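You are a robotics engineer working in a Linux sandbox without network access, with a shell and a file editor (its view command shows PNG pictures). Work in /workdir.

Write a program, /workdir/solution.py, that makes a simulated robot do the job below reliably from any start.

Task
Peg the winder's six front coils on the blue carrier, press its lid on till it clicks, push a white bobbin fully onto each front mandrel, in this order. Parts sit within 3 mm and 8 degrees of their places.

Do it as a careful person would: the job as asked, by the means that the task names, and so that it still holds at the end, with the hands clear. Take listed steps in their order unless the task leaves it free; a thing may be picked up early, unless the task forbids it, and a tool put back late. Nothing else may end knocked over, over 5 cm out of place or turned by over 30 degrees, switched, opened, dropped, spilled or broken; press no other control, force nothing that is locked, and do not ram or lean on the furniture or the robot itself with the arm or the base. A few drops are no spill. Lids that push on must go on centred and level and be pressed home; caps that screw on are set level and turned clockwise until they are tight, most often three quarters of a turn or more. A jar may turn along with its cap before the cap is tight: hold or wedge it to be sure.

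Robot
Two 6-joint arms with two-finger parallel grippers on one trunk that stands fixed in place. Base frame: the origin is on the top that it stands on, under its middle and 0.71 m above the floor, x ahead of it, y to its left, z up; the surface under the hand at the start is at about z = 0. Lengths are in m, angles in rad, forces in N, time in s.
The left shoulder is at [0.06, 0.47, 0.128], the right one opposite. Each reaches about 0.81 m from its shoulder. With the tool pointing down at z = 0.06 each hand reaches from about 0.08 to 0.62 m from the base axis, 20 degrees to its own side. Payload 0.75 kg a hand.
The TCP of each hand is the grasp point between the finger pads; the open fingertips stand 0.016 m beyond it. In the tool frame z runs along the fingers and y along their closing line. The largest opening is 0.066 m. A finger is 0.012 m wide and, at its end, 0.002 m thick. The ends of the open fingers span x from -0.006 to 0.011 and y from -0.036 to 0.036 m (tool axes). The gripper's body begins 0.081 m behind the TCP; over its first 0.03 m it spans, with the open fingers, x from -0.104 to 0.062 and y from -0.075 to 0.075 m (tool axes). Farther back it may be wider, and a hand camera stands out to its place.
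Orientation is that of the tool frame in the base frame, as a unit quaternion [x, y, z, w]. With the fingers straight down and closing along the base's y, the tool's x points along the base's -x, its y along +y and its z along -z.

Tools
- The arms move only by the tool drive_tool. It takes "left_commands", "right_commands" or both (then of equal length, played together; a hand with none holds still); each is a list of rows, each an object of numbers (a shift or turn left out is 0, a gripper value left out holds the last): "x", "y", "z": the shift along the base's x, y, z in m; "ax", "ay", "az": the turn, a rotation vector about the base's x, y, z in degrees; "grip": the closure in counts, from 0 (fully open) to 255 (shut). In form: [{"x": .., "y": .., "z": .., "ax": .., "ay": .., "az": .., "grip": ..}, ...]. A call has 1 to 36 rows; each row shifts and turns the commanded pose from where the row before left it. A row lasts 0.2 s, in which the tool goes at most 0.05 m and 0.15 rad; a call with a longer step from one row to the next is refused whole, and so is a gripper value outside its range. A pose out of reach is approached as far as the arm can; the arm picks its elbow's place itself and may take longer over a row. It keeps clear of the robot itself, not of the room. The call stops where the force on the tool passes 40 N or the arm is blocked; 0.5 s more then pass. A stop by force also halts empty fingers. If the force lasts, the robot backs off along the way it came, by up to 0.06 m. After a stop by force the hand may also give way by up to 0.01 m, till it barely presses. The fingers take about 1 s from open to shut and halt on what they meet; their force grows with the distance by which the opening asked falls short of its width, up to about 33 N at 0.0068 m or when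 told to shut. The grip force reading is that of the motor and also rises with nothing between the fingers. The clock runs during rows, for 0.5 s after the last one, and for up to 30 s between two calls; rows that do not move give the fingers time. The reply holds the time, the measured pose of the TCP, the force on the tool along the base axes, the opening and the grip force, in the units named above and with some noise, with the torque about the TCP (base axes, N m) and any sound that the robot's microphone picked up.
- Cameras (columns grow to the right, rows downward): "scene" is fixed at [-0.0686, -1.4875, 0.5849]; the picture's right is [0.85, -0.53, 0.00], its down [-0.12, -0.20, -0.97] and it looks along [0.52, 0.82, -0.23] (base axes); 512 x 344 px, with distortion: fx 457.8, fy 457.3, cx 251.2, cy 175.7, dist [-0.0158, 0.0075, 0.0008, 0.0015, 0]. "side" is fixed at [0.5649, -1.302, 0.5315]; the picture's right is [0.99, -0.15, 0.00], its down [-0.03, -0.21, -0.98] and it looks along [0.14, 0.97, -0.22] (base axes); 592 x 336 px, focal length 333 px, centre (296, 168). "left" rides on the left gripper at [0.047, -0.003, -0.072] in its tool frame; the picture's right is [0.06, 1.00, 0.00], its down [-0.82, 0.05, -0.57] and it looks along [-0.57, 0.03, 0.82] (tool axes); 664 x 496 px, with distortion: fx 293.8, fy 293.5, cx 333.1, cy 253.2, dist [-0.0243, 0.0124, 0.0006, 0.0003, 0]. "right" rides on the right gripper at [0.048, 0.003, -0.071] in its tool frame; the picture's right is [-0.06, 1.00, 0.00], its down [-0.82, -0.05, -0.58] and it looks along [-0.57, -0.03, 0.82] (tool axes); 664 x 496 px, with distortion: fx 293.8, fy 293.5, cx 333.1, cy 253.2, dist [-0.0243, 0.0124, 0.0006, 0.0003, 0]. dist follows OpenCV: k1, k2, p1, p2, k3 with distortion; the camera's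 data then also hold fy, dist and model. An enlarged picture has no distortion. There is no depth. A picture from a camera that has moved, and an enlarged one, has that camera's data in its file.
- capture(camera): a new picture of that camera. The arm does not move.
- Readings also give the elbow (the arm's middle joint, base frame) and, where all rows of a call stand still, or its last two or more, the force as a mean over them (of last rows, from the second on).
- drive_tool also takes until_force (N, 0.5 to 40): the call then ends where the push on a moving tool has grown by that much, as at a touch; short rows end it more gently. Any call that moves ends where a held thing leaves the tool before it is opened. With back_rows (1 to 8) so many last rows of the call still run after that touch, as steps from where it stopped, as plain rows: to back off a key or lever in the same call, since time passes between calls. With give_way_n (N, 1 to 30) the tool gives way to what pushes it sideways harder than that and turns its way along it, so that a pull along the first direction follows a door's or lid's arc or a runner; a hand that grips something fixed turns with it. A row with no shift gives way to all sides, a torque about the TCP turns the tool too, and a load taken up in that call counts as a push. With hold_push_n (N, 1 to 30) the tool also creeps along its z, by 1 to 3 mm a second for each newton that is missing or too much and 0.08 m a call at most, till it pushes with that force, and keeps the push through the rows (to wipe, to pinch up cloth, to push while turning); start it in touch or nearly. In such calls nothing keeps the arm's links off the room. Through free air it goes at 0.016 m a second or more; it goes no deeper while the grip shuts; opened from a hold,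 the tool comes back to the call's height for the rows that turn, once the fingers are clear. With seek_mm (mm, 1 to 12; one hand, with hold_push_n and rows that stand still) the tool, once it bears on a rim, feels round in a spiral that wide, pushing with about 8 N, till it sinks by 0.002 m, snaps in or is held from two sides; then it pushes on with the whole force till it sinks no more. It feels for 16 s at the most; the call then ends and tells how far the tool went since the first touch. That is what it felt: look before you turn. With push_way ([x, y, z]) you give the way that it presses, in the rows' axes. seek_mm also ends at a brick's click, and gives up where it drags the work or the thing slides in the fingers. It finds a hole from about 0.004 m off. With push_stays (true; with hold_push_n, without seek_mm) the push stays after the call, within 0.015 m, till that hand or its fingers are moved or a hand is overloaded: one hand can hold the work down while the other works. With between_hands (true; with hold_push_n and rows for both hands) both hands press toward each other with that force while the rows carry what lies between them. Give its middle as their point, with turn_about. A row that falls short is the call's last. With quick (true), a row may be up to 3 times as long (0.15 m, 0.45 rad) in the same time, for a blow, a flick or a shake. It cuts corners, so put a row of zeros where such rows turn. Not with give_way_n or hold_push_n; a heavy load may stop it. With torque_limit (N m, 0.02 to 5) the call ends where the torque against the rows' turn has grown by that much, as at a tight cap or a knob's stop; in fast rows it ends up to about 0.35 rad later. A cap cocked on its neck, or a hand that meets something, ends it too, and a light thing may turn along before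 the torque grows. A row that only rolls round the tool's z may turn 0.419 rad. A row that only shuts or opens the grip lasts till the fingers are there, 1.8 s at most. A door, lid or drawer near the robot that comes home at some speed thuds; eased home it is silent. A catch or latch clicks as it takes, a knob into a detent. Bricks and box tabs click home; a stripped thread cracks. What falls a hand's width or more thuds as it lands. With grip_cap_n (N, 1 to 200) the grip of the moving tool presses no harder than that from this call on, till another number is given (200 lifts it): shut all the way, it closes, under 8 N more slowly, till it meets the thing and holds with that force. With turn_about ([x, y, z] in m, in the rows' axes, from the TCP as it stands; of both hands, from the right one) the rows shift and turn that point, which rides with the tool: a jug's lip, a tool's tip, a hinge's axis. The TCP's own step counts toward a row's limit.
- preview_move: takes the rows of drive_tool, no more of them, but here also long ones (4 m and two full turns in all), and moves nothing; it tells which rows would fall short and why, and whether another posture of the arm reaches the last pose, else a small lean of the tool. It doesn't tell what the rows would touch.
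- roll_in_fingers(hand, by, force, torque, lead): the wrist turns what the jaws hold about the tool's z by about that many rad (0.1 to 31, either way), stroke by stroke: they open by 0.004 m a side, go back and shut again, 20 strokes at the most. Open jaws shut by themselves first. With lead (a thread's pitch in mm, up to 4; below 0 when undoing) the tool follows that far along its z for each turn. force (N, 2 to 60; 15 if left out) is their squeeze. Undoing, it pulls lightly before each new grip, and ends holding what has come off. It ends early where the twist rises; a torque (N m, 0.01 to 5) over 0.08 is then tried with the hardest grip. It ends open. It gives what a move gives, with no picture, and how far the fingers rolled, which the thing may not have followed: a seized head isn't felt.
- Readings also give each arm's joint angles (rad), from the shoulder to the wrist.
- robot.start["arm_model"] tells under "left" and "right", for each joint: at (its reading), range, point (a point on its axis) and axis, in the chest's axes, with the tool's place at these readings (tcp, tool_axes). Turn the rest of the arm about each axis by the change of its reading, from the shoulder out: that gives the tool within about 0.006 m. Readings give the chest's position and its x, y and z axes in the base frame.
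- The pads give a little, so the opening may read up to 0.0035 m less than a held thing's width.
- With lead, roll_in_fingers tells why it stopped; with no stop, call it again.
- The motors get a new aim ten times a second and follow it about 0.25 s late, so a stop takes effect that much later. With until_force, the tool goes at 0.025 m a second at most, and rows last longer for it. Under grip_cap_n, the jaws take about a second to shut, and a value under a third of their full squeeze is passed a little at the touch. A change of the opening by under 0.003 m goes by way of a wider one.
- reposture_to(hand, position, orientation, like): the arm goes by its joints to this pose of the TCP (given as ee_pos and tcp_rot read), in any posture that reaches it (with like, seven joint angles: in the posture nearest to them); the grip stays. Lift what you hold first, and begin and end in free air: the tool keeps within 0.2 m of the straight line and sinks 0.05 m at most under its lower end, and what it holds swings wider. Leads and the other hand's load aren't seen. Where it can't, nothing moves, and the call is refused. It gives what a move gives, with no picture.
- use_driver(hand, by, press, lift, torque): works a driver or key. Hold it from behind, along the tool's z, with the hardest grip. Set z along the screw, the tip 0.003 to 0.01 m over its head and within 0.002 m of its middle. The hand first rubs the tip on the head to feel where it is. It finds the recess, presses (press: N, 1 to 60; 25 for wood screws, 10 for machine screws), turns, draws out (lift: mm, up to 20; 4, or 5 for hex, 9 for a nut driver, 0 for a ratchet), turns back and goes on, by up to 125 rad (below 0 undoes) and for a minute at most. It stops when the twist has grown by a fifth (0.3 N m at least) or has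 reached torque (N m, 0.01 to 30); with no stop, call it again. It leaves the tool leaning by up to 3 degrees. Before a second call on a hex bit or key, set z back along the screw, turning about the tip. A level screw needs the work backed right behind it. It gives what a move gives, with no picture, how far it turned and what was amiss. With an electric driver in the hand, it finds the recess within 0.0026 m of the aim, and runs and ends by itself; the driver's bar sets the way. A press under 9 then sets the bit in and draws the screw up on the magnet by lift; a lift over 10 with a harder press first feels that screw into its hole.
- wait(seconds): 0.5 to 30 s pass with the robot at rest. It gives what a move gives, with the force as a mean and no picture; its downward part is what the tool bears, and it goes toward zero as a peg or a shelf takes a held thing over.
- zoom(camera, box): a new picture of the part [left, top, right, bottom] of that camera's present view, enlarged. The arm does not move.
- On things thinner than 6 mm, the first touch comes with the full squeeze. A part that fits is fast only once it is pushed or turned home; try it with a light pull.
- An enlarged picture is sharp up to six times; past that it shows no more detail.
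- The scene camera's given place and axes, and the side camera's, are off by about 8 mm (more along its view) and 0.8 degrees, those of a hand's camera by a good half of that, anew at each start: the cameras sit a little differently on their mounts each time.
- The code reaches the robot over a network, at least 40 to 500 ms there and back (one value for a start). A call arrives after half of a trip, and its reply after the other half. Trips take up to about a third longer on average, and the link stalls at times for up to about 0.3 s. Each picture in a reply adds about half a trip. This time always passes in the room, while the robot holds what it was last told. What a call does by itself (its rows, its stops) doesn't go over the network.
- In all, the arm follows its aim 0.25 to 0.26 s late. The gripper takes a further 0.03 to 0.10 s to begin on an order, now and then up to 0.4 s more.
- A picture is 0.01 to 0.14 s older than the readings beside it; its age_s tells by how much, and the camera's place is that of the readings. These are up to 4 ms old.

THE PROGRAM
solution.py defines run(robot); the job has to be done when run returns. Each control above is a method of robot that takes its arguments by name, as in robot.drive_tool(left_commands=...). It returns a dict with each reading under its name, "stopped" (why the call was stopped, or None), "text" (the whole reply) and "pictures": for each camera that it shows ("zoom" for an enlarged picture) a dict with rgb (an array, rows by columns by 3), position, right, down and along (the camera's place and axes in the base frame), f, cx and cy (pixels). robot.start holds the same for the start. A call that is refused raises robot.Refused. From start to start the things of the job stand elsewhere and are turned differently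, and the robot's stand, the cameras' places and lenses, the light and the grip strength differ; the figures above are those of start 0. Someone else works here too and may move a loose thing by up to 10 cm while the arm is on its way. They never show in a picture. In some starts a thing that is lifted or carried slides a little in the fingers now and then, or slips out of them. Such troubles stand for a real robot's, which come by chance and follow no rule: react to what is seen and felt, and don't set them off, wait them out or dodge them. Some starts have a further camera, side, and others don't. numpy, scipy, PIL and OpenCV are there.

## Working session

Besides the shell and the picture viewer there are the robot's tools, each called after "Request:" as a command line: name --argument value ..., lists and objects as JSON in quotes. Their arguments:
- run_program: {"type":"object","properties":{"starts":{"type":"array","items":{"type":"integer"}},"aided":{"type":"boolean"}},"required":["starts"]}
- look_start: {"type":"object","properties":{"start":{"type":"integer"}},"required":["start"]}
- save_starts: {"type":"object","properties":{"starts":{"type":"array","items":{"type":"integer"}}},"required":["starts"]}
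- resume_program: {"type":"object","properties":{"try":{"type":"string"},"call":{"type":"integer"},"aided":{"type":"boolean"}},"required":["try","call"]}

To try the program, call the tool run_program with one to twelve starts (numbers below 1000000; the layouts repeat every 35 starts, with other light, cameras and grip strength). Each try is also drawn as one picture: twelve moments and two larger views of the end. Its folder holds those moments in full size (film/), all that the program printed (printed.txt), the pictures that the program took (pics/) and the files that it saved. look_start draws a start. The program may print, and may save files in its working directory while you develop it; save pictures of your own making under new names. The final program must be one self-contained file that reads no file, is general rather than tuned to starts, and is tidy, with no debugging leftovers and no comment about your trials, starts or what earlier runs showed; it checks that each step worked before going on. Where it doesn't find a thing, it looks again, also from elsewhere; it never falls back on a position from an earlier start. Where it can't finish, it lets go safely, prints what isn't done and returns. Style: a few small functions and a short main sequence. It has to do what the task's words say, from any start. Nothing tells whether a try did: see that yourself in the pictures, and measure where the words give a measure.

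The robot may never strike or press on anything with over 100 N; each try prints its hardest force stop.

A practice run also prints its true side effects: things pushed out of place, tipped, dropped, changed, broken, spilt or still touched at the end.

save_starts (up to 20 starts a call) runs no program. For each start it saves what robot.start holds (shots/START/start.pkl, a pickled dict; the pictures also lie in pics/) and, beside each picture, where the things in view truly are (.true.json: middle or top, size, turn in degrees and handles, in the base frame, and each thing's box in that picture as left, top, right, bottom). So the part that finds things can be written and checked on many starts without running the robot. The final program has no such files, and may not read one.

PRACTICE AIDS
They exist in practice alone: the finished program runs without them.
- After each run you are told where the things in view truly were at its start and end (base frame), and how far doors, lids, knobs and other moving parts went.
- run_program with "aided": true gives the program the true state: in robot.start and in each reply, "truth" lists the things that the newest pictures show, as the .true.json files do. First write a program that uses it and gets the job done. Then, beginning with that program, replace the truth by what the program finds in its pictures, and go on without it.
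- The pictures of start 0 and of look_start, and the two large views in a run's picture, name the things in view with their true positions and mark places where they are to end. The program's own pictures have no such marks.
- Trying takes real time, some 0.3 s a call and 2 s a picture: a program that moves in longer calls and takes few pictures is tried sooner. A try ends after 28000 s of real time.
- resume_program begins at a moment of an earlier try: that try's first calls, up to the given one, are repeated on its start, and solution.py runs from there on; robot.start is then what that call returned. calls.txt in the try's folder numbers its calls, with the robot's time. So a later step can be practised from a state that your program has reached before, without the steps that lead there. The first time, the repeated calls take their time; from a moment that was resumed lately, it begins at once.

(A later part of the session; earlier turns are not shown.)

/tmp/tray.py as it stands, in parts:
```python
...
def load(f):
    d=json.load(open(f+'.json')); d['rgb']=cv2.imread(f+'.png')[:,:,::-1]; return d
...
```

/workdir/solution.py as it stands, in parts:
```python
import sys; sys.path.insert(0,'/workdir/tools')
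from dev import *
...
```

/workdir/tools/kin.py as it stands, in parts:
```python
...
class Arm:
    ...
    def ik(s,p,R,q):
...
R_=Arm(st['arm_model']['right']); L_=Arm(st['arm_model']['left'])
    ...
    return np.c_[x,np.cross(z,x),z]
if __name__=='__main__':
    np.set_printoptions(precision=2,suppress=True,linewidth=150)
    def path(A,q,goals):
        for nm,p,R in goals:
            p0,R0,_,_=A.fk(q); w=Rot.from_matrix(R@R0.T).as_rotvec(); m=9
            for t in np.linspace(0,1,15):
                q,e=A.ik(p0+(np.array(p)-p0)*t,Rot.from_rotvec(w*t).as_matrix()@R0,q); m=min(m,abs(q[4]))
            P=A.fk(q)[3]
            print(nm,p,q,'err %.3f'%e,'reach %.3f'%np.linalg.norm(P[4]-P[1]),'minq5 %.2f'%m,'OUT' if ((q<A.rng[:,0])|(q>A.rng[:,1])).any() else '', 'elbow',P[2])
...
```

Request:
run_program --starts '[0]'

```text
start 0: the program ran to its end; ended at 126 s after 123 calls; force stops 0; side effects: none; picture: runs/006_start0/film.png
truly, at the start (base frame, m): blue coil carrier middle [0.235, 0.048, 0.013], turned -88.0 degrees; wound coil middle [0.398, 0.074, 0.227], turned -90.0 degrees; wound coil middle [0.398, -0.026, 0.227], turned -90.0 degrees; wound coil middle [0.398, -0.126, 0.227], turned -90.0 degrees; wound coil middle [0.398, -0.226, 0.227], turned -90.0 degrees; wound coil middle [0.398, -0.326, 0.227], turned -90.0 degrees; wound coil middle [0.398, -0.426, 0.227], turned -90.0 degrees; clear carrier lid middle [0.233, -0.118, 0.024], turned -101.0 degrees; wound coil middle [0.635, 0.074, 0.297], turned -90.0 degrees; wound coil middle [0.635, -0.026, 0.297], turned -90.0 degrees; wound coil middle [0.635, -0.126, 0.297], turned -90.0 degrees; wound coil middle [0.635, -0.226, 0.297], turned -90.0 degrees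; wound coil middle [0.635, -0.326, 0.297], turned -90.0 degrees; wound coil middle [0.635, -0.426, 0.297], turned -90.0 degrees; white bobbin middle [0.26, -0.381, 0.019], turned -91.0 degrees; white bobbin middle [0.259, -0.425, 0.019], turned -91.0 degrees
truly, at the end (base frame, m): blue coil carrier middle [0.235, 0.048, 0.013], turned -88.0 degrees; wound coil middle [0.398, 0.074, 0.227], turned -90.0 degrees; wound coil middle [0.398, -0.026, 0.227], turned -90.0 degrees; wound coil middle [0.398, -0.126, 0.227], turned -90.0 degrees; wound coil middle [0.398, -0.226, 0.227], turned -90.0 degrees; wound coil middle [0.398, -0.326, 0.227], turned -90.0 degrees; wound coil middle [0.398, -0.426, 0.227], turned -90.0 degrees; clear carrier lid middle [0.233, -0.118, 0.024], turned -101.0 degrees; wound coil middle [0.635, 0.074, 0.297], turned -90.0 degrees; wound coil middle [0.635, -0.026, 0.297], turned -90.0 degrees; wound coil middle [0.635, -0.126, 0.297], turned -90.0 degrees; wound coil middle [0.635, -0.226, 0.297], turned -90.0 degrees; wound coil middle [0.635, -0.326, 0.297], turned -90.0 degrees; wound coil middle [0.635, -0.426, 0.297], turned -90.0 degrees; white bobbin middle [0.26, -0.381, 0.019], turned -91.0 degrees; white bobbin middle [0.259, -0.425, 0.019], turned -91.0 degrees
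83.2] off [ 0.9 -3.4 -6.8] [-0.8 -0.5 -0.1] F [1.8 1.1 1.5] w 0.066 0.0  
c0-1 r t 101.0 pos [219.8  26.7  83. ] off [ 1.3 -3.3 -7. ] [-0.9 -0.5 -0.1] F [0.6 1.8 1.3] w 0.066 0.1  
c0-1 r t 102.0 pos [218.5  26.3  81.8] off [ 1.5 -3.7 -8.2] [-1.  -0.5 -0.1] F [2.6 2.9 0.7] w 0.066 0.1  
c1+1 r t 103.3 pos [217.4  25.8  81.7] off [ 0.4 -5.7 -8.3] [-1.3 -0.3 -0.1] F [-1.2 -4.3 -0.8] w 0.066 0.1  
c1+1 r t 104.3 pos [217.7  26.2  83.2] off [ 0.7 -6.8 -6.8] [-1.3 -0.2 -0.1] F [-1.3 -6.1 -1.2] w 0.066 0.1  
c1+1 r t 105.7 pos [217.   28.3  83.2] off [-0.  -6.2 -6.8] [-1.1 -0.2 -0.1] F [-1.1 -5.7 -1.8] w 0.066 0.1  
c1+1 r t 106.7 pos [216.7  29.6  82.7] off [-0.3 -6.4 -7.3] [-1.1 -0.2  0. ] F [-1.4 -6.8 -1. ] w 0.066 0.1  
c1-1 r t 108.1 pos [216.8  30.   82.8] off [-0.2 -4.5 -7.2] [-1.  -0.3  0. ] F [-0.5 -0.2  0.6] w 0.066 0.0  
c1-1 r t 109.0 pos [216.9  30.1  82.3] off [-0.1 -2.9 -7.7] [-1.  -0.3  0. ] F [1.5 3.3 2. ] w 0.066 0.1  
c1-1 r t 110.4 pos [216.4  29.1  79.8] off [ -0.6  -2.4 -10.2] [-1.1 -0.3  0. ] F [1.4 5.2 1. ] w 0.066 0.0  
c1-1 r t 111.4 pos [215.9  27.6  77.3] off [ -1.1  -2.4 -12.7] [-1.5 -0.2  0. ] F [1.7 6.1 0.8] w 0.066 0.0  
c1-1 r t 112.8 pos [215.3  25.7  74.5] off [ -1.7  -2.8 -15.5] [-1.8 -0.1  0. ] F [1.4 6.4 0.4] w 0.066 0.1  
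c1-1 r t 113.8 pos [215.   24.4  74.6] off [ -2.   -2.6 -15.4] [-1.8 -0.1  0. ] F [1.9 7.3 0.5] w 0.066 0.0  
c2+1 r t 115.2 pos [214.8  23.7  74.6] off [ -2.2  -3.3 -16.9] [-1.8 -0.1  0. ] F [ 0.8  6.2 -0.7] w 0.066 0.0  
c2+1 r t 116.1 pos [214.7  22.6  76. ] off [ -2.3  -4.4 -17. ] [-1.9 -0.   0. ] F [ 1.1  4.  -1.3] w 0.066 0.0  
c2+1 r t 117.5 pos [214.4  22.   76.2] off [ -2.6  -5.  -18.3] [-2.2 -0.   0. ] F [ 0.8  3.3 -1.5] w 0.066 0.1  
c2+1 r t 118.5 pos [214.2  21.7  77.9] off [ -2.8  -5.3 -18.1] [-2.2 -0.   0. ] F [ 1.2  3.4 -1.4] w 0.066 0.1  
c2-1 r t 120.0 pos [214.3  22.   78.3] off [ -2.7  -5.  -16.2] [-2.1 -0.   0. ] F [ 1.8  4.4 -0.4] w 0.066 0.1  
c2-1 r t 120.9 pos [214.8  23.   78.3] off [ -2.2  -4.  -14.7] [-1.8 -0.1  0. ] F [ 1.7  4.4 -0.5] w 0.066 0.0  
c2-1 r t 122.3 pos [214.7  23.   78.4] off [ -2.3  -4.  -13.1] [-1.8 -0.1  0. ] F [1.  2.7 0.2] w 0.066 0.1  
c2-1 r t 123.3 pos [215.   23.8  78.5] off [ -2.   -3.2 -11.5] [-1.5 -0.2  0. ] F [ 0.8  3.6 -0.1] w 0.066 0.0  
c2-1 r t 124.7 pos [215.1  24.6  78.6] off [-1.9 -2.4 -9.9] [-1.1 -0.3  0. ] F [2.  4.1 1.4] w 0.066 0.1  
c2-1 r t 125.6 pos [215.2  24.7  77.7] off [-1.8 -2.3 -9.3] [-1.1 -0.3  0. ] F [0.9 4.2 0.9] w 0.066 0.1
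```

```bash
cd /workdir; head -52 runs/006_start0/printed.txt | cut -c1-120 | sed 's/ w 0.066.*//'; cat > tools/lm.py <<'EOF'
import sys,pickle,cv2,numpy as np
def pics(run): return [e for e in pickle.load(open(f'/workdir/runs/{run}/log.pkl','rb'))['log'] if e['kind']=='pic']
def sheet(ims,out='/tmp/m.png',cols=3,scale=1.0,labels=None):
    T=[]
    h=max(i.shape[0] for i in ims); w=max(i.shape[1] for i in ims)
    for k,i in enumerate(ims):
        t=np.zeros((h,w,3),np.uint8); t[:i.shape[0],:i.shape[1]]=i
        t=cv2.resize(t,None,fx=scale,fy=scale,interpolation=cv2.INTER_AREA)
        if labels: cv2.putText(t,str(labels[k]),(3,14),0,0.45,(255,255,0),1)
        T.append(t)
    cols=min(cols,len(T))
    while len(T)%cols: T.append(T[0]*0)
    cv2.imwrite(out,np.vstack([np.hstack(T[i:i+cols]) for i in range(0,len(T),cols)])[:,:,::-1])
if __name__=='__main__':
    P=pics(sys.argv[1]); idx=[int(a) for a in sys.argv[4:]] or range(len(P))
    sheet([P[i]['pic']['rgb'] for i in idx],cols=int(sys.argv[2]),scale=float(sys.argv[3]),labels=[f"{i} {P[i]['tag']}" for i in idx])
EOF
python3 tools/lm.py 006_start0 3 0.9 3 6 8 9 10 11
```

```text
go r t 3.5 pos [ 250.2 -277.2  331.1] off [ 0.2 -1.2  1.1] [-0.4  0.1 -0.1] F [0.1 0.3 3. ]
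grip r t 4.5 pos [ 250.  -277.   330.6] off [-0.  -1.   0.6] [-0.5 -0.1  0.2] F [0.7 0.6 1.4]
grip r t 6.1 pos [ 250.1 -277.1  330.1] off [ 0.1 -1.1  0.1] [-0.4 -0.1  0.1] F [0.7 1.6 0.1] w 0.0492 0.0  
grip r t 7.7 pos [ 250.1 -277.   330.2] off [ 0.1 -1.   0.2] [-0.5 -0.2  0.2] F [-0.3  1.8  0.3] w 0.033 0.0  
grip r t 9.6 pos [ 250.  -276.7  329.9] off [-0.  -0.7 -0.1] [-0.5 -0.2  0.3] F [ 0.5  2.1 -0.3] w 0.0156 0.2  
grip r t 11.2 pos [ 250.  -277.2  329.9] off [-0.  -1.2 -0.1] [-0.4 -0.2  0.1] F [ 1.5 -0.8  0.9] w 0.0002 25.6  
grip r t 13.4 pos [ 249.9 -276.9  329.7] off [-0.1 -0.9 -0.3] [-0.5 -0.2  0.2] F [1.1 1.7 0.3] w 0.033 0.0  
go r t 17.0 pos [ 197.3 -154.1  215.3] off [-2.7 -4.1 -4.7] [-0.9 -0.6  0. ] F [-1.9 -3.8 -1.8] w 0.033 0.1  
go l t 20.6 pos [198.7 302.3 360.1] off [-1.3  2.3  0.1] [0.2 0.8 0.6] F [-0.2  0.7 -3.1] w 0.0659 0.0  
go l t 22.9 pos [200.8 132.6 320.3] off [0.8 2.6 0.3] [ 0.2 -0.   0.1] F [-0.2  1.2  1.5] w 0.0659 0.1  
go r t 27.4 pos [ 196.4 -152.8  215.8] off [-3.6 -2.8 -4.2] [-0.5  0.8 -0.4] F [-0.4 -1.9 -0.9] w 0.033 0.1  
go r t 31.4 pos [ 197.8 -323.4  250.3] off [-2.2  2.6  0.3] [-0.2 -0.5  0.7] F [1.3 1.9 1.6]
go l t 35.7 pos [147.5 128.9 338.1] off [-2.5 -1.1 -1.9] [ 0.8 -0.9 -0.6] F [-4.4  2.8 -2.9] w 0.0659 0.0  
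go l t 38.9 pos [250.  397.8 361.2] off [ 0.  -2.2  1.2] [0.3 0.  0.1] F [ 2.4 -1.4  2.5] w 0.0659 0.0  
go r t 42.5 pos [ 328.4 -326.8  227.6] off [-1.6 -0.8  0.6] [-0.2  0.2  0.4] F [0.1 0.7 2.2]
go r t 44.2 pos [ 356.6 -329.7  222.3] off [-3.4 -3.7 -4.7] [-1.2  0.3  0.4] F [-2.  -2.1  0.2]
s0+1 r t 45.6 pos [ 358.1 -329.1  222.2] off [-3.4 -3.1 -4.8] [-1.1  0.3  0.5] F [-2.  -2.2 -1. ]
s0+1 r t 46.6 pos [ 359.  -329.   221.5] off [-4.  -3.  -5.5] [-1.3  0.3  0.5] F [-2.3 -2.6  0.1]
s0+1 r t 48.0 pos [ 361.1 -329.4  221.8] off [-3.4 -3.4 -5.2] [-1.4  0.3  0.4] F [-2.  -2.2 -0.7]
s0+1 r t 49.0 pos [ 362.3 -329.3  222. ] off [-3.7 -3.3 -5. ] [-1.3  0.3  0.5] F [-2.3 -1.7  0.2]
s0-1 r t 50.3 pos [ 362.4 -329.3  222.1] off [-2.1 -3.3 -4.9] [-1.2  0.3  0.4] F [-1.  -1.4  0. ]
s0-1 r t 51.3 pos [ 361.5 -329.   222.7] off [-1.5 -3.  -4.3] [-1.1  0.3  0.2] F [ 0.4 -0.6 -1.9]
s0-1 r t 52.7 pos [ 361.  -328.6  223.3] off [-0.5 -2.6 -3.7] [-0.9  0.   0.1] F [ 0.6 -0.1 -0.8]
s0-1 r t 53.7 pos [ 359.  -327.6  224. ] off [-1.  -1.6 -3. ] [-0.5  0.   0.2] F [ 1.1  1.7 -1.6]
s0-1 r t 55.0 pos [ 357.7 -328.   225.4] off [-0.8 -2.  -1.6] [-0.2  0.   0.1] F [ 2.5  1.2 -0.6]
s0-1 r t 56.0 pos [ 356.5 -327.3  225.9] off [-0.5 -1.3 -1.1] [-0.2 -0.2  0.2] F [ 1.9  1.9 -0.2]
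s1+1 r t 57.4 pos [ 355.6 -326.9  225.9] off [-1.4 -2.4 -1.1] [-0.2 -0.2  0.1] F [0.9 0.1 0.1]
s1+1 r t 58.4 pos [ 355.2 -326.1  225.3] off [-1.8 -3.1 -1.7] [-0.2 -0.2  0.1] F [-0.4 -1.8  0.2]
s1+1 r t 59.8 pos [ 354.5 -325.   223.8] off [-2.5 -3.5 -3.2] [-0.6  0.   0.1] F [-0.5 -1.6 -0.2]
s1+1 r t 60.7 pos [ 353.9 -324.2  223.5] off [-3.1 -4.2 -3.5] [-0.6  0.1  0.1] F [-0.4 -2.6 -0.3]
s1-1 r t 62.1 pos [ 354.4 -323.5  223.7] off [-2.6 -2.  -3.3] [-0.6  0.   0.3] F [-0.4  0.  -0.9]
s1-1 r t 63.1 pos [ 354.4 -323.5  223.8] off [-2.6 -0.5 -3.2] [-0.6  0.   0.3] F [-1.1  0.   0.3]
s1-1 r t 64.5 pos [ 355.3 -324.   224.1] off [-1.7  0.5 -2.9] [-0.7  0.   0.2] F [ 0.2  2.1 -0.6]
s1-1 r t 65.4 pos [ 355.2 -324.7  225.3] off [-1.8  1.3 -1.7] [-0.5 -0.2  0.3] F [ 0.9  2.8 -2. ]
s1-1 r t 66.8 pos [ 355.7 -326.2  224.9] off [-1.3  1.3 -2.1] [-0.6 -0.2  0.2] F [ 2.1  3.5 -0.5]
s1-1 r t 67.8 pos [ 356.2 -327.6  225.3] off [-0.8  1.4 -1.7] [-0.7 -0.2  0.2] F [0.1 2.8 0.3]
s2+1 r t 69.2 pos [ 355.8 -328.2  226.3] off [-1.2  0.8 -2.2] [-0.3 -0.2  0.3] F [ 0.6  3.2 -0.4]
s2+1 r t 70.1 pos [ 355.7 -328.3  226.8] off [-1.3  0.7 -3.2] [-0.6 -0.1  0.4] F [ 0.9  1.7 -1.4]
s2+1 r t 71.5 pos [ 355.3 -329.   227.8] off [-1.7  0.  -3.7] [-0.6  0.   0.4] F [ 0.2  2.2 -1.8]
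s2+1 r t 72.5 pos [ 355.2 -329.1  227.6] off [-1.8 -0.1 -5.4] [-0.9  0.2  0.4] F [-0.1  0.3 -2.1]
s2-1 r t 73.9 pos [ 355.3 -329.1  228. ] off [-1.7 -0.1 -3.5] [-0.9  0.2  0.4] F [ 0.5  1.1 -1.5]
s2-1 r t 74.9 pos [ 355.1 -330.   228.9] off [-1.9 -1.  -1.1] [-0.6 -0.1  0.2] F [-0.6  0.1 -0.3]
s2-1 r t 76.2 pos [ 355.3 -329.6  228.4] off [-1.7 -0.6 -0.1] [-0.5 -0.2  0.2] F [0.3 0.1 1.2]
s2-1 r t 77.2 pos [ 355.6 -328.8  227.5] off [-1.4  0.2  0.5] [-0.3 -0.3  0.3] F [-0.5  0.   2.3]
s2-1 r t 78.6 pos [ 356.  -329.7  226. ] off [-1.  -0.7  0.5] [-0.2 -0.3  0.1] F [0.4 1.2 2.2]
s2-1 r t 79.6 pos [ 355.6 -329.3  224.8] off [-1.4 -0.3  0.8] [-0.3 -0.3  0.2] F [0.  0.  2.6]
go r t 81.6 pos [ 249.  -327.4  227.8] off [-1.  -1.4  0.8] [-0.1 -0.6  0.4] F [ 0.6  1.8 -1.2]
go r t 85.1 pos [ 195.7 -254.4  196.8] off [-4.3 -4.4 -3.2] [-0.8 -0.5  0.2] F [-2.2 -2.5 -1.4]
go r t 88.0 pos [200.4  25.5 192. ] off [ 0.4 -4.5 -8. ] [-1.1 -0.5  0.2] F [-2.  -8.1 -2.9]
go r t 90.2 pos [218.2  27.7  87.7] off [-1.8 -2.3 -2.3] [-0.3 -0.6 -0.2] F [-0.9  1.1  1.2]
c0+1 r t 91.6 pos [218.3  26.6  85.7] off [-3.2 -3.4 -4.3] [-0.7 -0.5 -0.2] F [-0.9 -2.6  0.8]
c0+1 r t 92.5 pos [219.1  26.4  84.7] off [-3.9 -3.6 -5.3] [-0.8 -0.5 -0.2] F [-0.2 -3.2  1.8]
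```

View /tmp/m.png

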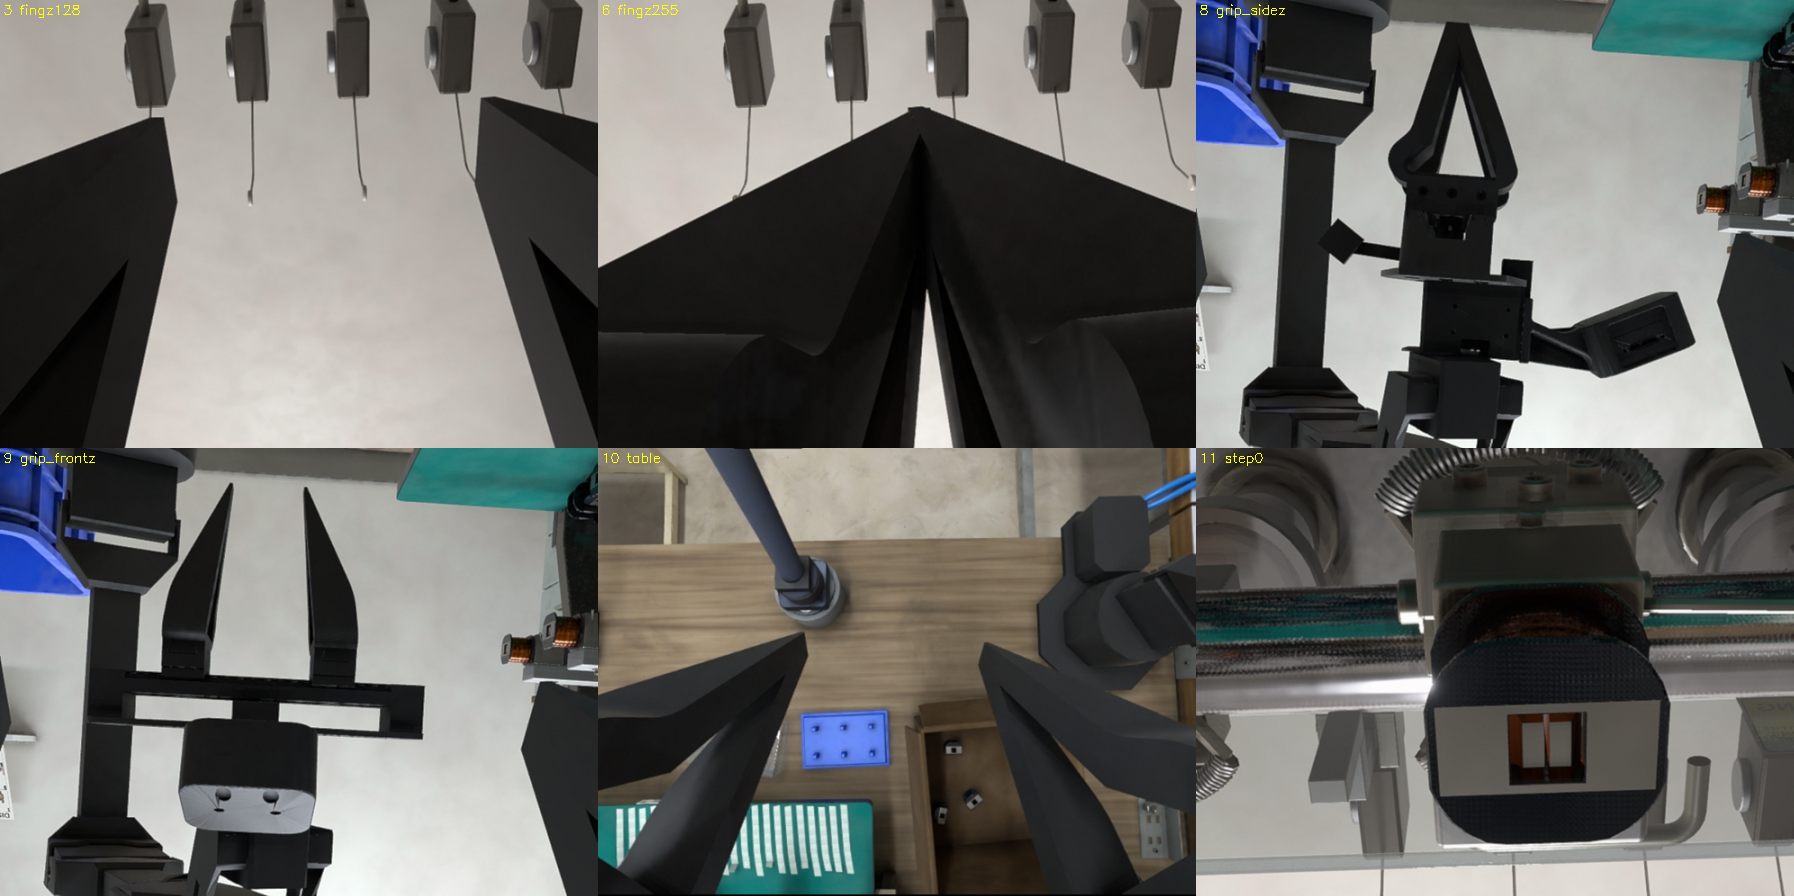

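```bash
cd /workdir; cat > /tmp/j.py <<'EOF'
import sys; sys.path.insert(0,'tools')
from kin import *
np.set_printoptions(precision=1,suppress=True,linewidth=170)
L=pickle.load(open('runs/006_start0/log.pkl','rb'))['log']
pc=pm=None
for e in L:
    if e['kind']!='move' or e['h']!='right' or e['tag']=='grip': continue
    r=e['r']; q=np.array(r['right_joint angles'])[[0,1,3,4,5,6]]
    p=np.array(r['right_ee_pos']); R=Rot.from_quat(r['right_tcp_rot']).as_matrix()
    qm,_=R_.ik(p,R,q); qc,_=R_.ik(*e['cmd'],q)
    if pc is not None and e['tag'][0] in 'cg': print('%5s'%e['tag'],'dcmd',np.round((qc-pc)*1e3).astype(int),'dmeas',np.round((qm-pm)*1e3).astype(int),'cmd-meas',np.round((qc-qm)*1e3).astype(int),'ik-read',np.round((qm-q)*1e3).astype(int))
    pc,pm=qc,qm
EOF
python3 /tmp/j.py
```

```text
   go dcmd [-463  468 -738 1556  -81 -717] dmeas [-451  465 -711 1539  -88 -691] cmd-meas [-11   8 -25  15   6 -12] ik-read [1 0 0 1 0 0]
   go dcmd [    0     0     0    -1     0 -1570] dmeas [  -10     4    -7    24     5 -1575] cmd-meas [ -1   4 -19 -10   1  -7] ik-read [ 0  0  1  0  0 -1]
   go dcmd [-359 -487  347    1  140 1212] dmeas [-335 -483  328  -17  140 1217] cmd-meas [-25   0   1   9   1 -12] ik-read [ 1  0  0 -1 -1  1]
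   go dcmd [  318   116   721 -1885  -439  1555] dmeas [  296   101   727 -1874  -446  1529] cmd-meas [-3 15 -6 -2  8 14] ik-read [-1  0  1  1  1  1]
   go dcmd [-154   60  -46 -126 -101   60] dmeas [-158   65  -27 -137  -96   67] cmd-meas [  1  11 -25   8   3   6] ik-read [2 0 1 2 1 1]
   go dcmd [ 671 -123   74  487  476 -145] dmeas [ 675 -127   79  484  478 -141] cmd-meas [ -8   8 -10   7  -7   0] ik-read [1 0 1 1 1 1]
   go dcmd [ -635   153  -756  1527  -157 -1277] dmeas [ -627   147  -743  1519  -165 -1264] cmd-meas [-16  14 -23  14   1 -14] ik-read [-1  0  1  0  0 -1]
   go dcmd [  294   958 -1288     0   330   294] dmeas [  280   956 -1256     1   309   276] cmd-meas [ -2  15 -55  13  22   5] ik-read [ 1 -1  2 -3 -3  0]
   go dcmd [ -37    6  358    0 -364  -37] dmeas [ -32   14  325    2 -353  -20] cmd-meas [ -6   8 -21  11  11 -12] ik-read [ 0  1 -1 -1  0  0]
 c0+1 dcmd [-3  2 -3  0  1 -3] dmeas [-1  2  3  0  1 -1] cmd-meas [ -8   7 -28  11  11 -14] ik-read [-1 -1  1 -1 -1  0]
 c0+1 dcmd [-3  2 -3  0  2 -3] dmeas [-1  2 -1 -1  0 -1] cmd-meas [ -9   7 -30  12  12 -15] ik-read [ 0  0  1 -1  0  1]
 c0+1 dcmd [-3  2 -4  0  2 -3] dmeas [-1  1 -2  0  0 -1] cmd-meas [-11   8 -32  12  13 -17] ik-read [ 0  1 -1 -1  0  1]
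 c0+1 dcmd [-3  2 -4  0  2 -3] dmeas [-4  3  0  1  1 -4] cmd-meas [ -9   7 -36  11  14 -15] ik-read [-1  0 -1 -1  1  0]
 c0-1 dcmd [ 3 -2  4  0 -2  3] dmeas [0 0 0 0 0 0] cmd-meas [ -6   5 -33  11  12 -12] ik-read [-1  0  2 -1  0  0]
 c0-1 dcmd [ 3 -2  4  0 -2  3] dmeas [ 0  1 -1  0  0  0] cmd-meas [ -4   3 -29  11  10  -9] ik-read [-1  0  1 -1  1  0]
 c0-1 dcmd [ 3 -2  3  0 -2  3] dmeas [ 0  0  0 -1 -5  0] cmd-meas [ -1   1 -26  12  14  -7] ik-read [-1  0  1 -1 -1  0]
 c0-1 dcmd [ 3 -2  3  0 -1  3] dmeas [ 3  0 -1  0  1  1] cmd-meas [ -1  -1 -21  12  11  -5] ik-read [ 0  0  0 -1  0  1]
 c0-1 dcmd [ 3 -2  3  0 -1  3] dmeas [ 2  1 -1 -1  2  2] cmd-meas [  0  -4 -17  13   8  -4] ik-read [ 0  1 -2 -2  2  2]
 c0-1 dcmd [ 3 -2  3  0 -1  3] dmeas [ 2 -1  5 -1 -3  2] cmd-meas [  0  -5 -19  13   9  -4] ik-read [ 2  0 -1 -2  1  3]
 c1+1 dcmd [  1   6 -11   0   5   1] dmeas [1 0 0 1 4 1] cmd-meas [ -1   1 -30  12  10  -5] ik-read [ 1  1 -1 -2  0  2]
 c1+1 dcmd [  1   6 -11   0   5   1] dmeas [-1  1 -8  2  7 -1] cmd-meas [  1   6 -33  10   8  -2] ik-read [ 0  2 -3  0  3  1]
 c1+1 dcmd [  1   6 -11   0   5   1] dmeas [  2   6 -11   1   3   2] cmd-meas [  0   6 -33  10  10  -4] ik-read [ 0  1 -3  1  3  1]
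 c1+1 dcmd [  1   6 -11   0   5   1] dmeas [ 1  5 -8  0  2 -1] cmd-meas [ -1   7 -37  10  12  -2] ik-read [-1  1 -2  1  1 -1]
 c1-1 dcmd [-1 -6 11  0 -5 -1] dmeas [ 1  0  0 -1 -2  1] cmd-meas [ -2   1 -26  11  10  -4] ik-read [ 0  1 -1  0  1  0]
 c1-1 dcmd [-1 -6 11  0 -5 -1] dmeas [ 0  1  0  0 -1  0] cmd-meas [ -3  -6 -15  11   6  -4] ik-read [ 0  2 -3  0  3  0]
 c1-1 dcmd [-1 -6 11  0 -5 -1] dmeas [ 1 -1 11 -1 -8  1] cmd-meas [ -4 -11 -15  12   9  -6] ik-read [ 0  0 -1 -1  1  0]
 c1-1 dcmd [-1 -6 11  0 -5 -1] dmeas [ 0  0  8  0 -2  0] cmd-meas [ -5 -17 -12  12   6  -7] ik-read [ 0  1 -2 -1  0  0]
 c1-1 dcmd [-1 -6 11  0 -5 -1] dmeas [ 0 -1 11  0 -4  0] cmd-meas [ -6 -22 -13  11   5  -8] ik-read [ 0  0 -1 -1  2  0]
 c1-1 dcmd [-1 -6 10  0 -5 -1] dmeas [ 0 -6  9  0 -4  0] cmd-meas [ -7 -23 -12  11   5  -9] ik-read [ 0  1 -1 -1 -1  0]
 c2+1 dcmd [ 0 -1 -3  0  4  0] dmeas [ 0 -3  5  0 -2  0] cmd-meas [ -7 -21 -21  11  12  -9] ik-read [ 0  0 -1 -1 -1  0]
 c2+1 dcmd [ 0 -1 -3  0  4  0] dmeas [-1 -3  1  1  5 -1] cmd-meas [ -6 -18 -26  10  11  -7] ik-read [-1 -2  1  1 -2 -1]
 c2+1 dcmd [ 0 -1 -3  0  4  0] dmeas [ 1  0 -1 -1  5  1] cmd-meas [ -6 -19 -28  11  11  -8] ik-read [ 0  0  0 -1 -1  0]
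 c2+1 dcmd [ 0 -1 -4  0  4  0] dmeas [ 0 -3 -1  0  4  0] cmd-meas [ -6 -18 -30  11  12  -8] ik-read [ 0  0 -1 -1  2  0]
 c2-1 dcmd [ 0  1  4  0 -4  0] dmeas [ 0 -1  0  1 -1  0] cmd-meas [ -6 -16 -27  11   8  -8] ik-read [ 0  1 -2  0  2  0]
 c2-1 dcmd [ 0  1  3  0 -4  0] dmeas [ 0  1 -2 -1 -4  0] cmd-meas [ -6 -16 -21  11   8  -8] ik-read [ 0  2 -3 -1  2  0]
 c2-1 dcmd [ 0  1  3  0 -4  0] dmeas [0 0 0 0 0 0] cmd-meas [ -6 -15 -18  11   3  -8] ik-read [ 0  2 -3 -1  2  0]
 c2-1 dcmd [ 0  1  3  0 -4  0] dmeas [ 0 -2  3  0 -7  0] cmd-meas [ -6 -12 -17  12   6  -8] ik-read [ 0  1 -1 -1  0  0]
 c2-1 dcmd [ 0  1  3  0 -4  0] dmeas [ 0 -2  3  0 -7  0] cmd-meas [ -7  -9 -17  12   9  -9] ik-read [ 0 -1  0 -1 -2  0]
 c2-1 dcmd [ 0  1  3  0 -4  0] dmeas [ 0  1  1  0 -2  0] cmd-meas [ -6 -10 -15  12   7  -9] ik-read [ 0  0  0 -1  2  0]
```

```bash
mkdir -p /workdir/src; cd /workdir; cat > src/geo.py <<'EOF'
import itertools

import cv2
import numpy as np
from scipy.ndimage import gaussian_filter1d
from scipy.spatial import ConvexHull
from scipy.spatial.transform import Rotation

MM = 1e-3
DEG = np.pi / 180
EX, EY, EZ = np.eye(3)


# ---------------------------------------------------------------- poses (4 x 4 matrices)

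def pose(at=(0, 0, 0), rot=np.eye(3)):
    T = np.eye(4)
    T[:3, :3], T[:3, 3] = rot, at
    return T


def turn(vector):
    return Rotation.from_rotvec(vector).as_matrix()


def turn_of(rot):
    return Rotation.from_matrix(rot).as_rotvec()


def inv(T):
    return pose(-T[:3, :3].T @ T[:3, 3], T[:3, :3].T)


def apply(T, points):
    return np.asarray(points) @ T[:3, :3].T + T[:3, 3]


def unit(v):
    return v / (np.linalg.norm(v, axis=-1, keepdims=True) + 1e-12)


def shifted(T, x=0.0, y=0.0, z=0.0):
    """T moved along its own axes."""
    return T @ pose((x, y, z))


def spun(T, angle):
    """T turned about its own z."""
    return T @ pose(rot=turn(EZ * angle))


def gap(A, B):
    """Shift and turn from A to B, in A's axes."""
    D = inv(A) @ B
    return np.r_[D[:3, 3], turn_of(D[:3, :3])]


# ---------------------------------------------------------------- wire models of the things (mm)

def rect(half_x, half_y, z, x=0.0, y=0.0):
    return np.array([(x + i * half_x, y + j * half_y, z) for i, j in ((1, 1), (-1, 1), (-1, -1), (1, -1))], float)


def rounded(half_x, half_y, radius, z):
    corners = rect(half_x - radius, half_y - radius, z)
    return np.array([c + radius * np.array([np.cos(a), np.sin(a), 0]) for k, c in enumerate(corners)
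                     for a in np.pi / 2 * (k + np.linspace(0, 1, 5))])


class Shape:
    """Short straight edge pieces, and convex solids that may hide them."""

    def __init__(self, piece):
        self.piece, self.ends, self.solids = piece, np.zeros((0, 2, 3)), []

    def lines(self, starts, stops):
        for a, b in zip(np.asarray(starts, float), np.asarray(stops, float)):
            marks = np.linspace(a, b, int(np.linalg.norm(b - a) / self.piece) + 2) * MM
            self.ends = np.concatenate([self.ends, np.stack([marks[:-1], marks[1:]], 1)])
        return self

    def ring(self, points):
        return self.lines(points, np.roll(points, -1, 0))

    def solid(self, *rings):
        self.solids.append(np.unique(ConvexHull(np.vstack(rings) * MM).equations.round(8), axis=0))
        return self

    def block(self, low, high):
        return self.ring(low).ring(high).lines(low, high).solid(low, high)

    def hides(self, eye, points, grow=-0.05 * MM):
        """Which of the points can't be seen from the eye (both in the shape's axes)."""
        hidden = np.zeros(len(points), bool)
        for planes in self.solids:
            slope = (points - eye) @ planes[:, :3].T
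            with np.errstate(divide="ignore", invalid="ignore"):
                t = (grow - planes[:, 3] - planes[:, :3] @ eye) / slope
            enter = np.where(slope < 0, t, 0).max(1)
            hidden |= enter < np.where(slope >= 0, t, 1).min(1).clip(max=1)
        return hidden


# ---------------------------------------------------------------- pictures and model fitting

class View:
    """A picture without distortion. Poses given to it are in the camera's axes."""

    def __init__(self, picture):
        self.f, self.centre = picture["f"], np.array([picture["cx"], picture["cy"]])
        self.rgb = np.ascontiguousarray(picture["rgb"])
        self.size = np.array(self.rgb.shape[1::-1])
        if "dist" in picture:
            lens = np.array([[self.f, 0, self.centre[0]], [0, self.f, self.centre[1]], [0, 0, 1]])
            given = lens * [[1, 1, 1], [1, picture["fy"] / self.f, 1], [1, 1, 1]]
            maps = cv2.initUndistortRectifyMap(given, np.array(picture["dist"], float), None, lens,
                                               tuple(self.size), cv2.CV_32FC1)
            self.rgb = cv2.remap(self.rgb, *maps, cv2.INTER_CUBIC, borderMode=cv2.BORDER_REPLICATE)
        self.tone = np.sqrt(self.rgb.astype(np.float32) + 8)
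        self.blockers = []

    def pixels(self, points):
        return points[..., :2] / np.maximum(points[..., 2:], 1e-3) * self.f + self.centre

    def rays(self, pixels):
        flat = (np.asarray(pixels, float) - self.centre) / self.f
        return np.concatenate([flat, np.ones(flat.shape[:-1] + (1,))], -1)

    def visible(self, shape, T):
        """The shape's edge pieces that show when it lies at T."""
        middle = shape.ends.mean(1)
        seen = apply(T, middle)
        ends = self.pixels(apply(T, shape.ends))
        keep = (seen[:, 2] > 0.01) & ((ends > 5) & (ends < self.size - 6)).all((1, 2))
        keep &= np.linalg.norm(ends[:, 1] - ends[:, 0], axis=1) > 1
        keep &= ~shape.hides(inv(T)[:3, 3], middle)
        for other, place in self.blockers:
            keep &= ~other.hides(inv(place)[:3, 3], apply(inv(place), seen), grow=1.2 * MM)
        return shape.ends[keep]

    def edges(self, ends, reach):
        """For each piece (pixels): its normal, and how far along it the best edge lies, and how clear it is."""
        middle, half = ends.mean(1), (ends[:, 1] - ends[:, 0]) / 2
        normal = unit(half[:, ::-1] * [1, -1])
        steps = np.arange(-int(reach) - 4, int(reach) + 4.1, 0.5)
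        grid = (middle[:, None, None] + normal[:, None, None] * steps[:, None, None]
                + half[:, None, None] * np.linspace(-0.8, 0.8, 7)[:, None]).astype(np.float32)
        strip = cv2.remap(self.tone, grid.reshape(len(ends), -1, 2), None, cv2.INTER_LINEAR,
                          borderMode=cv2.BORDER_REPLICATE).reshape(len(ends), len(steps), 7, 3).mean(2)
        slope = 2 * np.linalg.norm(gaussian_filter1d(strip, 1.8, axis=1, order=1), axis=2)
        left, mid, right = slope[:, :-2], slope[:, 1:-1], slope[:, 2:]
        place = steps[1:-1] + 0.25 * (left - right) / np.minimum(left - 2 * mid + right, -1e-6)
        clear = np.where((mid > left) & (mid >= right), mid ** 2 / (mid ** 2 + 0.25 ** 2), 0)
        pick = np.arange(len(ends)), (clear * np.sqrt(mid) / (1 + (2 * steps[1:-1] / reach) ** 4)).argmax(1)
        return normal, np.where(clear[pick] > 0, place[pick], 0), clear[pick]

    def fit(self, shape, T, doubt, prior=None, reaches=(8, 6, 4, 3, 2, 2)):
        """Pull the shape onto the picture's edges. doubt: spread of shift and turn about the prior.

        Returns the pose and the share of the visible edges that were found."""
        prior = T if prior is None else prior
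        share = 0.0
        for reach in reaches:
            ends = self.visible(shape, T)
            if len(ends) < 8:
                return T, 0.0
            points = ends.mean(1)
            normal, offset, clear = self.edges(self.pixels(apply(T, ends)), reach)
            target = self.pixels(apply(T, points)) + normal * offset[:, None]
            for _ in range(4):
                seen = apply(T, points)
                miss = ((target - self.pixels(seen)) * normal).sum(1)
                pull = np.c_[normal, -(normal * seen[:, :2]).sum(1) / seen[:, 2]] * self.f / seen[:, 2:] @ T[:3, :3]
                rows = np.c_[pull, np.cross(points, pull)]
                weight = clear / (1 + (3 * miss / reach) ** 2) / (0.5 + reach / 4) ** 2
                step = np.linalg.solve((rows.T * weight) @ rows + np.diag(doubt ** -2.0),
                                       rows.T @ (weight * miss) + gap(T, prior) / doubt ** 2)
                T = T @ pose(step[:3], turn(step[3:]))
            share = np.mean((clear > 0.4) & (np.abs(miss) < 1.3))
        return T, share

    def edge_maps(self, shrink):
        """How clear an edge runs through each pixel, for eight directions of its normal."""
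        small = cv2.GaussianBlur(cv2.resize(self.tone, None, fx=1 / shrink, fy=1 / shrink,
                                            interpolation=cv2.INTER_AREA), (0, 0), 0.7)
        gx, gy = (cv2.Sobel(small, cv2.CV_32F, i, 1 - i, scale=1 / 8) for i in (1, 0))
        across = [np.linalg.norm(gx * np.cos(a) + gy * np.sin(a), axis=2) for a in np.arange(8) * np.pi / 8]
        maps = []
        for k in range(8):
            strength = np.maximum(across[k] - 1.5 * across[k - 4], 0)
            strength = (strength / (strength + 0.25)).astype(np.float32)
            maps.append(cv2.GaussianBlur(strength, (0, 0), 0.6) - cv2.GaussianBlur(strength, (0, 0), 4))
        return maps

    def search(self, shape, guesses, radius, shrink=2, keep=4):
        """Slide each guess over the picture, by up to radius (m). Returns the best poses, best first."""
        far = int(radius * self.f / guesses[0][2, 3] / shrink) + 1
        maps = [np.pad(m, far + 1) for m in self.edge_maps(shrink)]
        found = []
        for T in guesses:
            ends = self.pixels(apply(T, self.visible(shape, T)))
            if len(ends) < 8:
                continue
            run = ends[:, 1] - ends[:, 0]
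            ways = np.rint(np.arctan2(-run[:, 0], run[:, 1]) * 8 / np.pi).astype(int) % 8
            spots = np.rint((ends.mean(1) + 0.5) / shrink - 0.5).astype(int) + 1
            score = sum(maps[k][v:v + 2 * far + 1, u:u + 2 * far + 1] for k, (u, v) in zip(ways, spots)) / len(ends)
            v, u = np.unravel_index(score.argmax(), score.shape)
            slide = np.array([u - far, v - far, 0]) * shrink * T[2, 3] / self.f
            found.append((score.max(), pose(slide) @ T))
        return [T for _, T in sorted(found, key=lambda item: -item[0])[:keep]]
EOF
cat > tools/ba.py <<'EOF'
import sys,json,pickle; sys.path[:0]=['/workdir/src','/workdir/tools']
from geo import *
from lm import pics,sheet
from scipy.optimize import least_squares
np.set_printoptions(precision=2,suppress=True,linewidth=170)
def load(f):
    d=json.load(open('/workdir/'+f+'.json')); d['rgb']=cv2.imread('/workdir/'+f+'.png')[:,:,::-1]; return d
def camT(p):
    R=np.c_[p['right'],p['down'],p['along']]; u,_,v=np.linalg.svd(R); return pose(p['position'],u@v)
def draw(v,shape,T,im=None,col=(0,255,0),k=1):
    im=cv2.resize(v.rgb,None,fx=k,fy=k,interpolation=cv2.INTER_CUBIC) if im is None else im
    for a,b in v.pixels(apply(T,v.visible(shape,T))):
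        m=((a+b)/2+.5)*k-.5; h=(b-a)*.25*k
        cv2.line(im,tuple(np.rint((m-h)*16).astype(int)),tuple(np.rint((m+h)*16).astype(int)),col,1,cv2.LINE_AA,4)
    return im
def bundle(make,par,free,views,Ts,reaches=(8,6,4,3,2,2),sig=1.0,priors=None,doubt=None):
    """make(par)->Shape with a constant number of pieces"""
    par=dict(par); Ts=list(Ts); p0=dict(par)
    for reach in reaches:
        S=make(par); n=len(S.ends); cor=[]
        D=[]
        for k in free:
            q=dict(par); q[k]+=1e-4; e=make(q).ends
            if len(e)!=n: q[k]-=2e-4; D.append(-(make(q).ends.mean(1)-S.ends.mean(1))/1e-4)
            else: D.append((e.mean(1)-S.ends.mean(1))/1e-4)
        D=np.array(D); mid=S.ends.mean(1)
        for v,T in zip(views,Ts):
            e=v.visible(S,T); idx=np.array([np.argmin(np.abs(S.ends-x).sum((1,2))) for x in e])
            nm,off,cl=v.edges(v.pixels(apply(T,e)),reach)
            cor.append((idx,nm,v.pixels(apply(T,e.mean(1)))+nm*off[:,None],cl))
        def f(x):
            P=mid+np.tensordot(x[:len(free)],D,1); out=[]
            for i,(v,T,(idx,nm,tg,cl)) in enumerate(zip(views,Ts,cor)):
                y=x[len(free)+6*i:][:6]; T2=T@pose(y[:3]*MM,turn(y[3:]*.01))
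                out.append(((tg-v.pixels(apply(T2,P[idx])))*nm).sum(1)*cl); out.append(y*.02)
            return np.concatenate(out+[(x[:len(free)]+[par[k]-p0[k] for k in free])/sig*.3])
        r=least_squares(f,np.zeros(len(free)+6*len(views)),loss='cauchy',f_scale=reach/3,max_nfev=15)
        for k,dx in zip(free,r.x): par[k]+=dx
        Ts=[T@pose(y[:3]*MM,turn(y[3:]*.01)) for T,y in zip(Ts,r.x[len(free):].reshape(-1,6))]
    print({k:round(float(v),2) for k,v in par.items()},'median res',np.median(np.abs(r.fun)).round(2))
    return par,Ts
EOF
cat > /tmp/car.py <<'EOF'
import sys; sys.path.insert(0,'/workdir/tools')
from ba import *
def make(p):
    s=Shape(5)
    s.ring(rect(71,45,p['h0'])).ring(rect(71,45,0)).solid(rect(71,45,0),rect(71,45,p['h0']))
    s.block(rect(p['px'],p['py'],p['h0']),rect(p['px'],p['py'],p['h1']))
    for i in (-1,0,1):
        for j in (-1,1):
            x,y=i*p['dx'],j*p['dy']
            s.block(rect(p['w'],p['w'],p['h1'],x,y),rect(p['w'],p['w'],p['h2'],x,y))
            s.ring(rect(p['t'],p['t'],p['h3'],x,y)).solid(rect(p['w'],p['w'],p['h2'],x,y),rect(p['t'],p['t'],p['h3'],x,y))
    return s
par=dict(h0=4,px=66.5,py=40.5,h1=10,dx=44,dy=20,w=3.7,h2=23,t=2.5,h3=26)
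P=pics('006_start0')
ps=[load('runs/005_start0/pics/'+n) for n in ('029_left','031_left','034_left','035_zoom')]+[load('runs/004_start0/pics/016_zoom')]+[e['pic'] for e in P if e['tag']=='cstep0']
W=pose([.235,.048,0],turn(EZ*-88*DEG)); views=[View(p) for p in ps]; S=make(par); Ts=[]
for v,p in zip(views,ps):
    T0=inv(camT(p))@W
    g=[pose(T0[:3,3]*k,turn(EZ*a*DEG)@T0[:3,:3]) for k in (.92,.96,1,1.04,1.08,1.12) for a in (-4,-2,0,2,4)]
    c=[v.fit(S,T,np.r_[[.02]*3,[.1]*3],reaches=(14,10,8,6,4,3,2)) for T in v.search(S,g,.025,shrink=3)]
    T,sh=max(c,key=lambda x:x[1]); print(sh,gap(camT(p),W@inv(T))*[1e3,1e3,1e3,57,57,57]); Ts.append(T)
par,Ts=bundle(make,par,list(par),views,Ts,sig=2)
for p,T in zip(ps,Ts): print(gap(camT(p),W@inv(T))*[1e3,1e3,1e3,57,57,57])
sheet([draw(v,make(par),T) for v,T in zip(views,Ts)][2:],cols=2)
EOF
time python3 /tmp/car.py
```

```text
0.9438502673796791 [16.87  3.03 -5.57  3.57 -2.82  1.26]
0.688 [ 6.51  1.2  -5.71  3.13 -0.35  0.38]
0.5862068965517241 [ 7.28 -3.97 -0.32  1.33  1.06  0.63]
0.5605095541401274 [ 6.49  2.68 -0.34  3.18  1.3   0.79]
0.7560975609756098 [ 5.99 -2.02 -6.22  2.11 -0.29  0.14]
0.5702005730659025 [-0.26  2.93  3.71  1.02  0.36  0.12]
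{'h0': 3.12, 'px': 67.12, 'py': 40.28, 'h1': 9.95, 'dx': 43.83, 'dy': 20.97, 'w': 3.67, 'h2': 22.36, 't': 2.26, 'h3': 25.34} median res 0.29
[18.63  6.73 -3.09  4.34 -3.08  1.12]
[ 6.35  1.29 -4.61  3.21 -0.33  0.41]
[ 6.95 -6.02  0.29  0.77  1.2   0.63]
[6.73 2.57 0.62 3.15 1.19 0.71]
[ 5.87  3.   -3.48  3.88 -0.26  0.15]
[-1.36 -0.    3.85  0.19  0.73  0.11]
real	0m10.984s
user	0m13.908s
sys	0m0.346s
```

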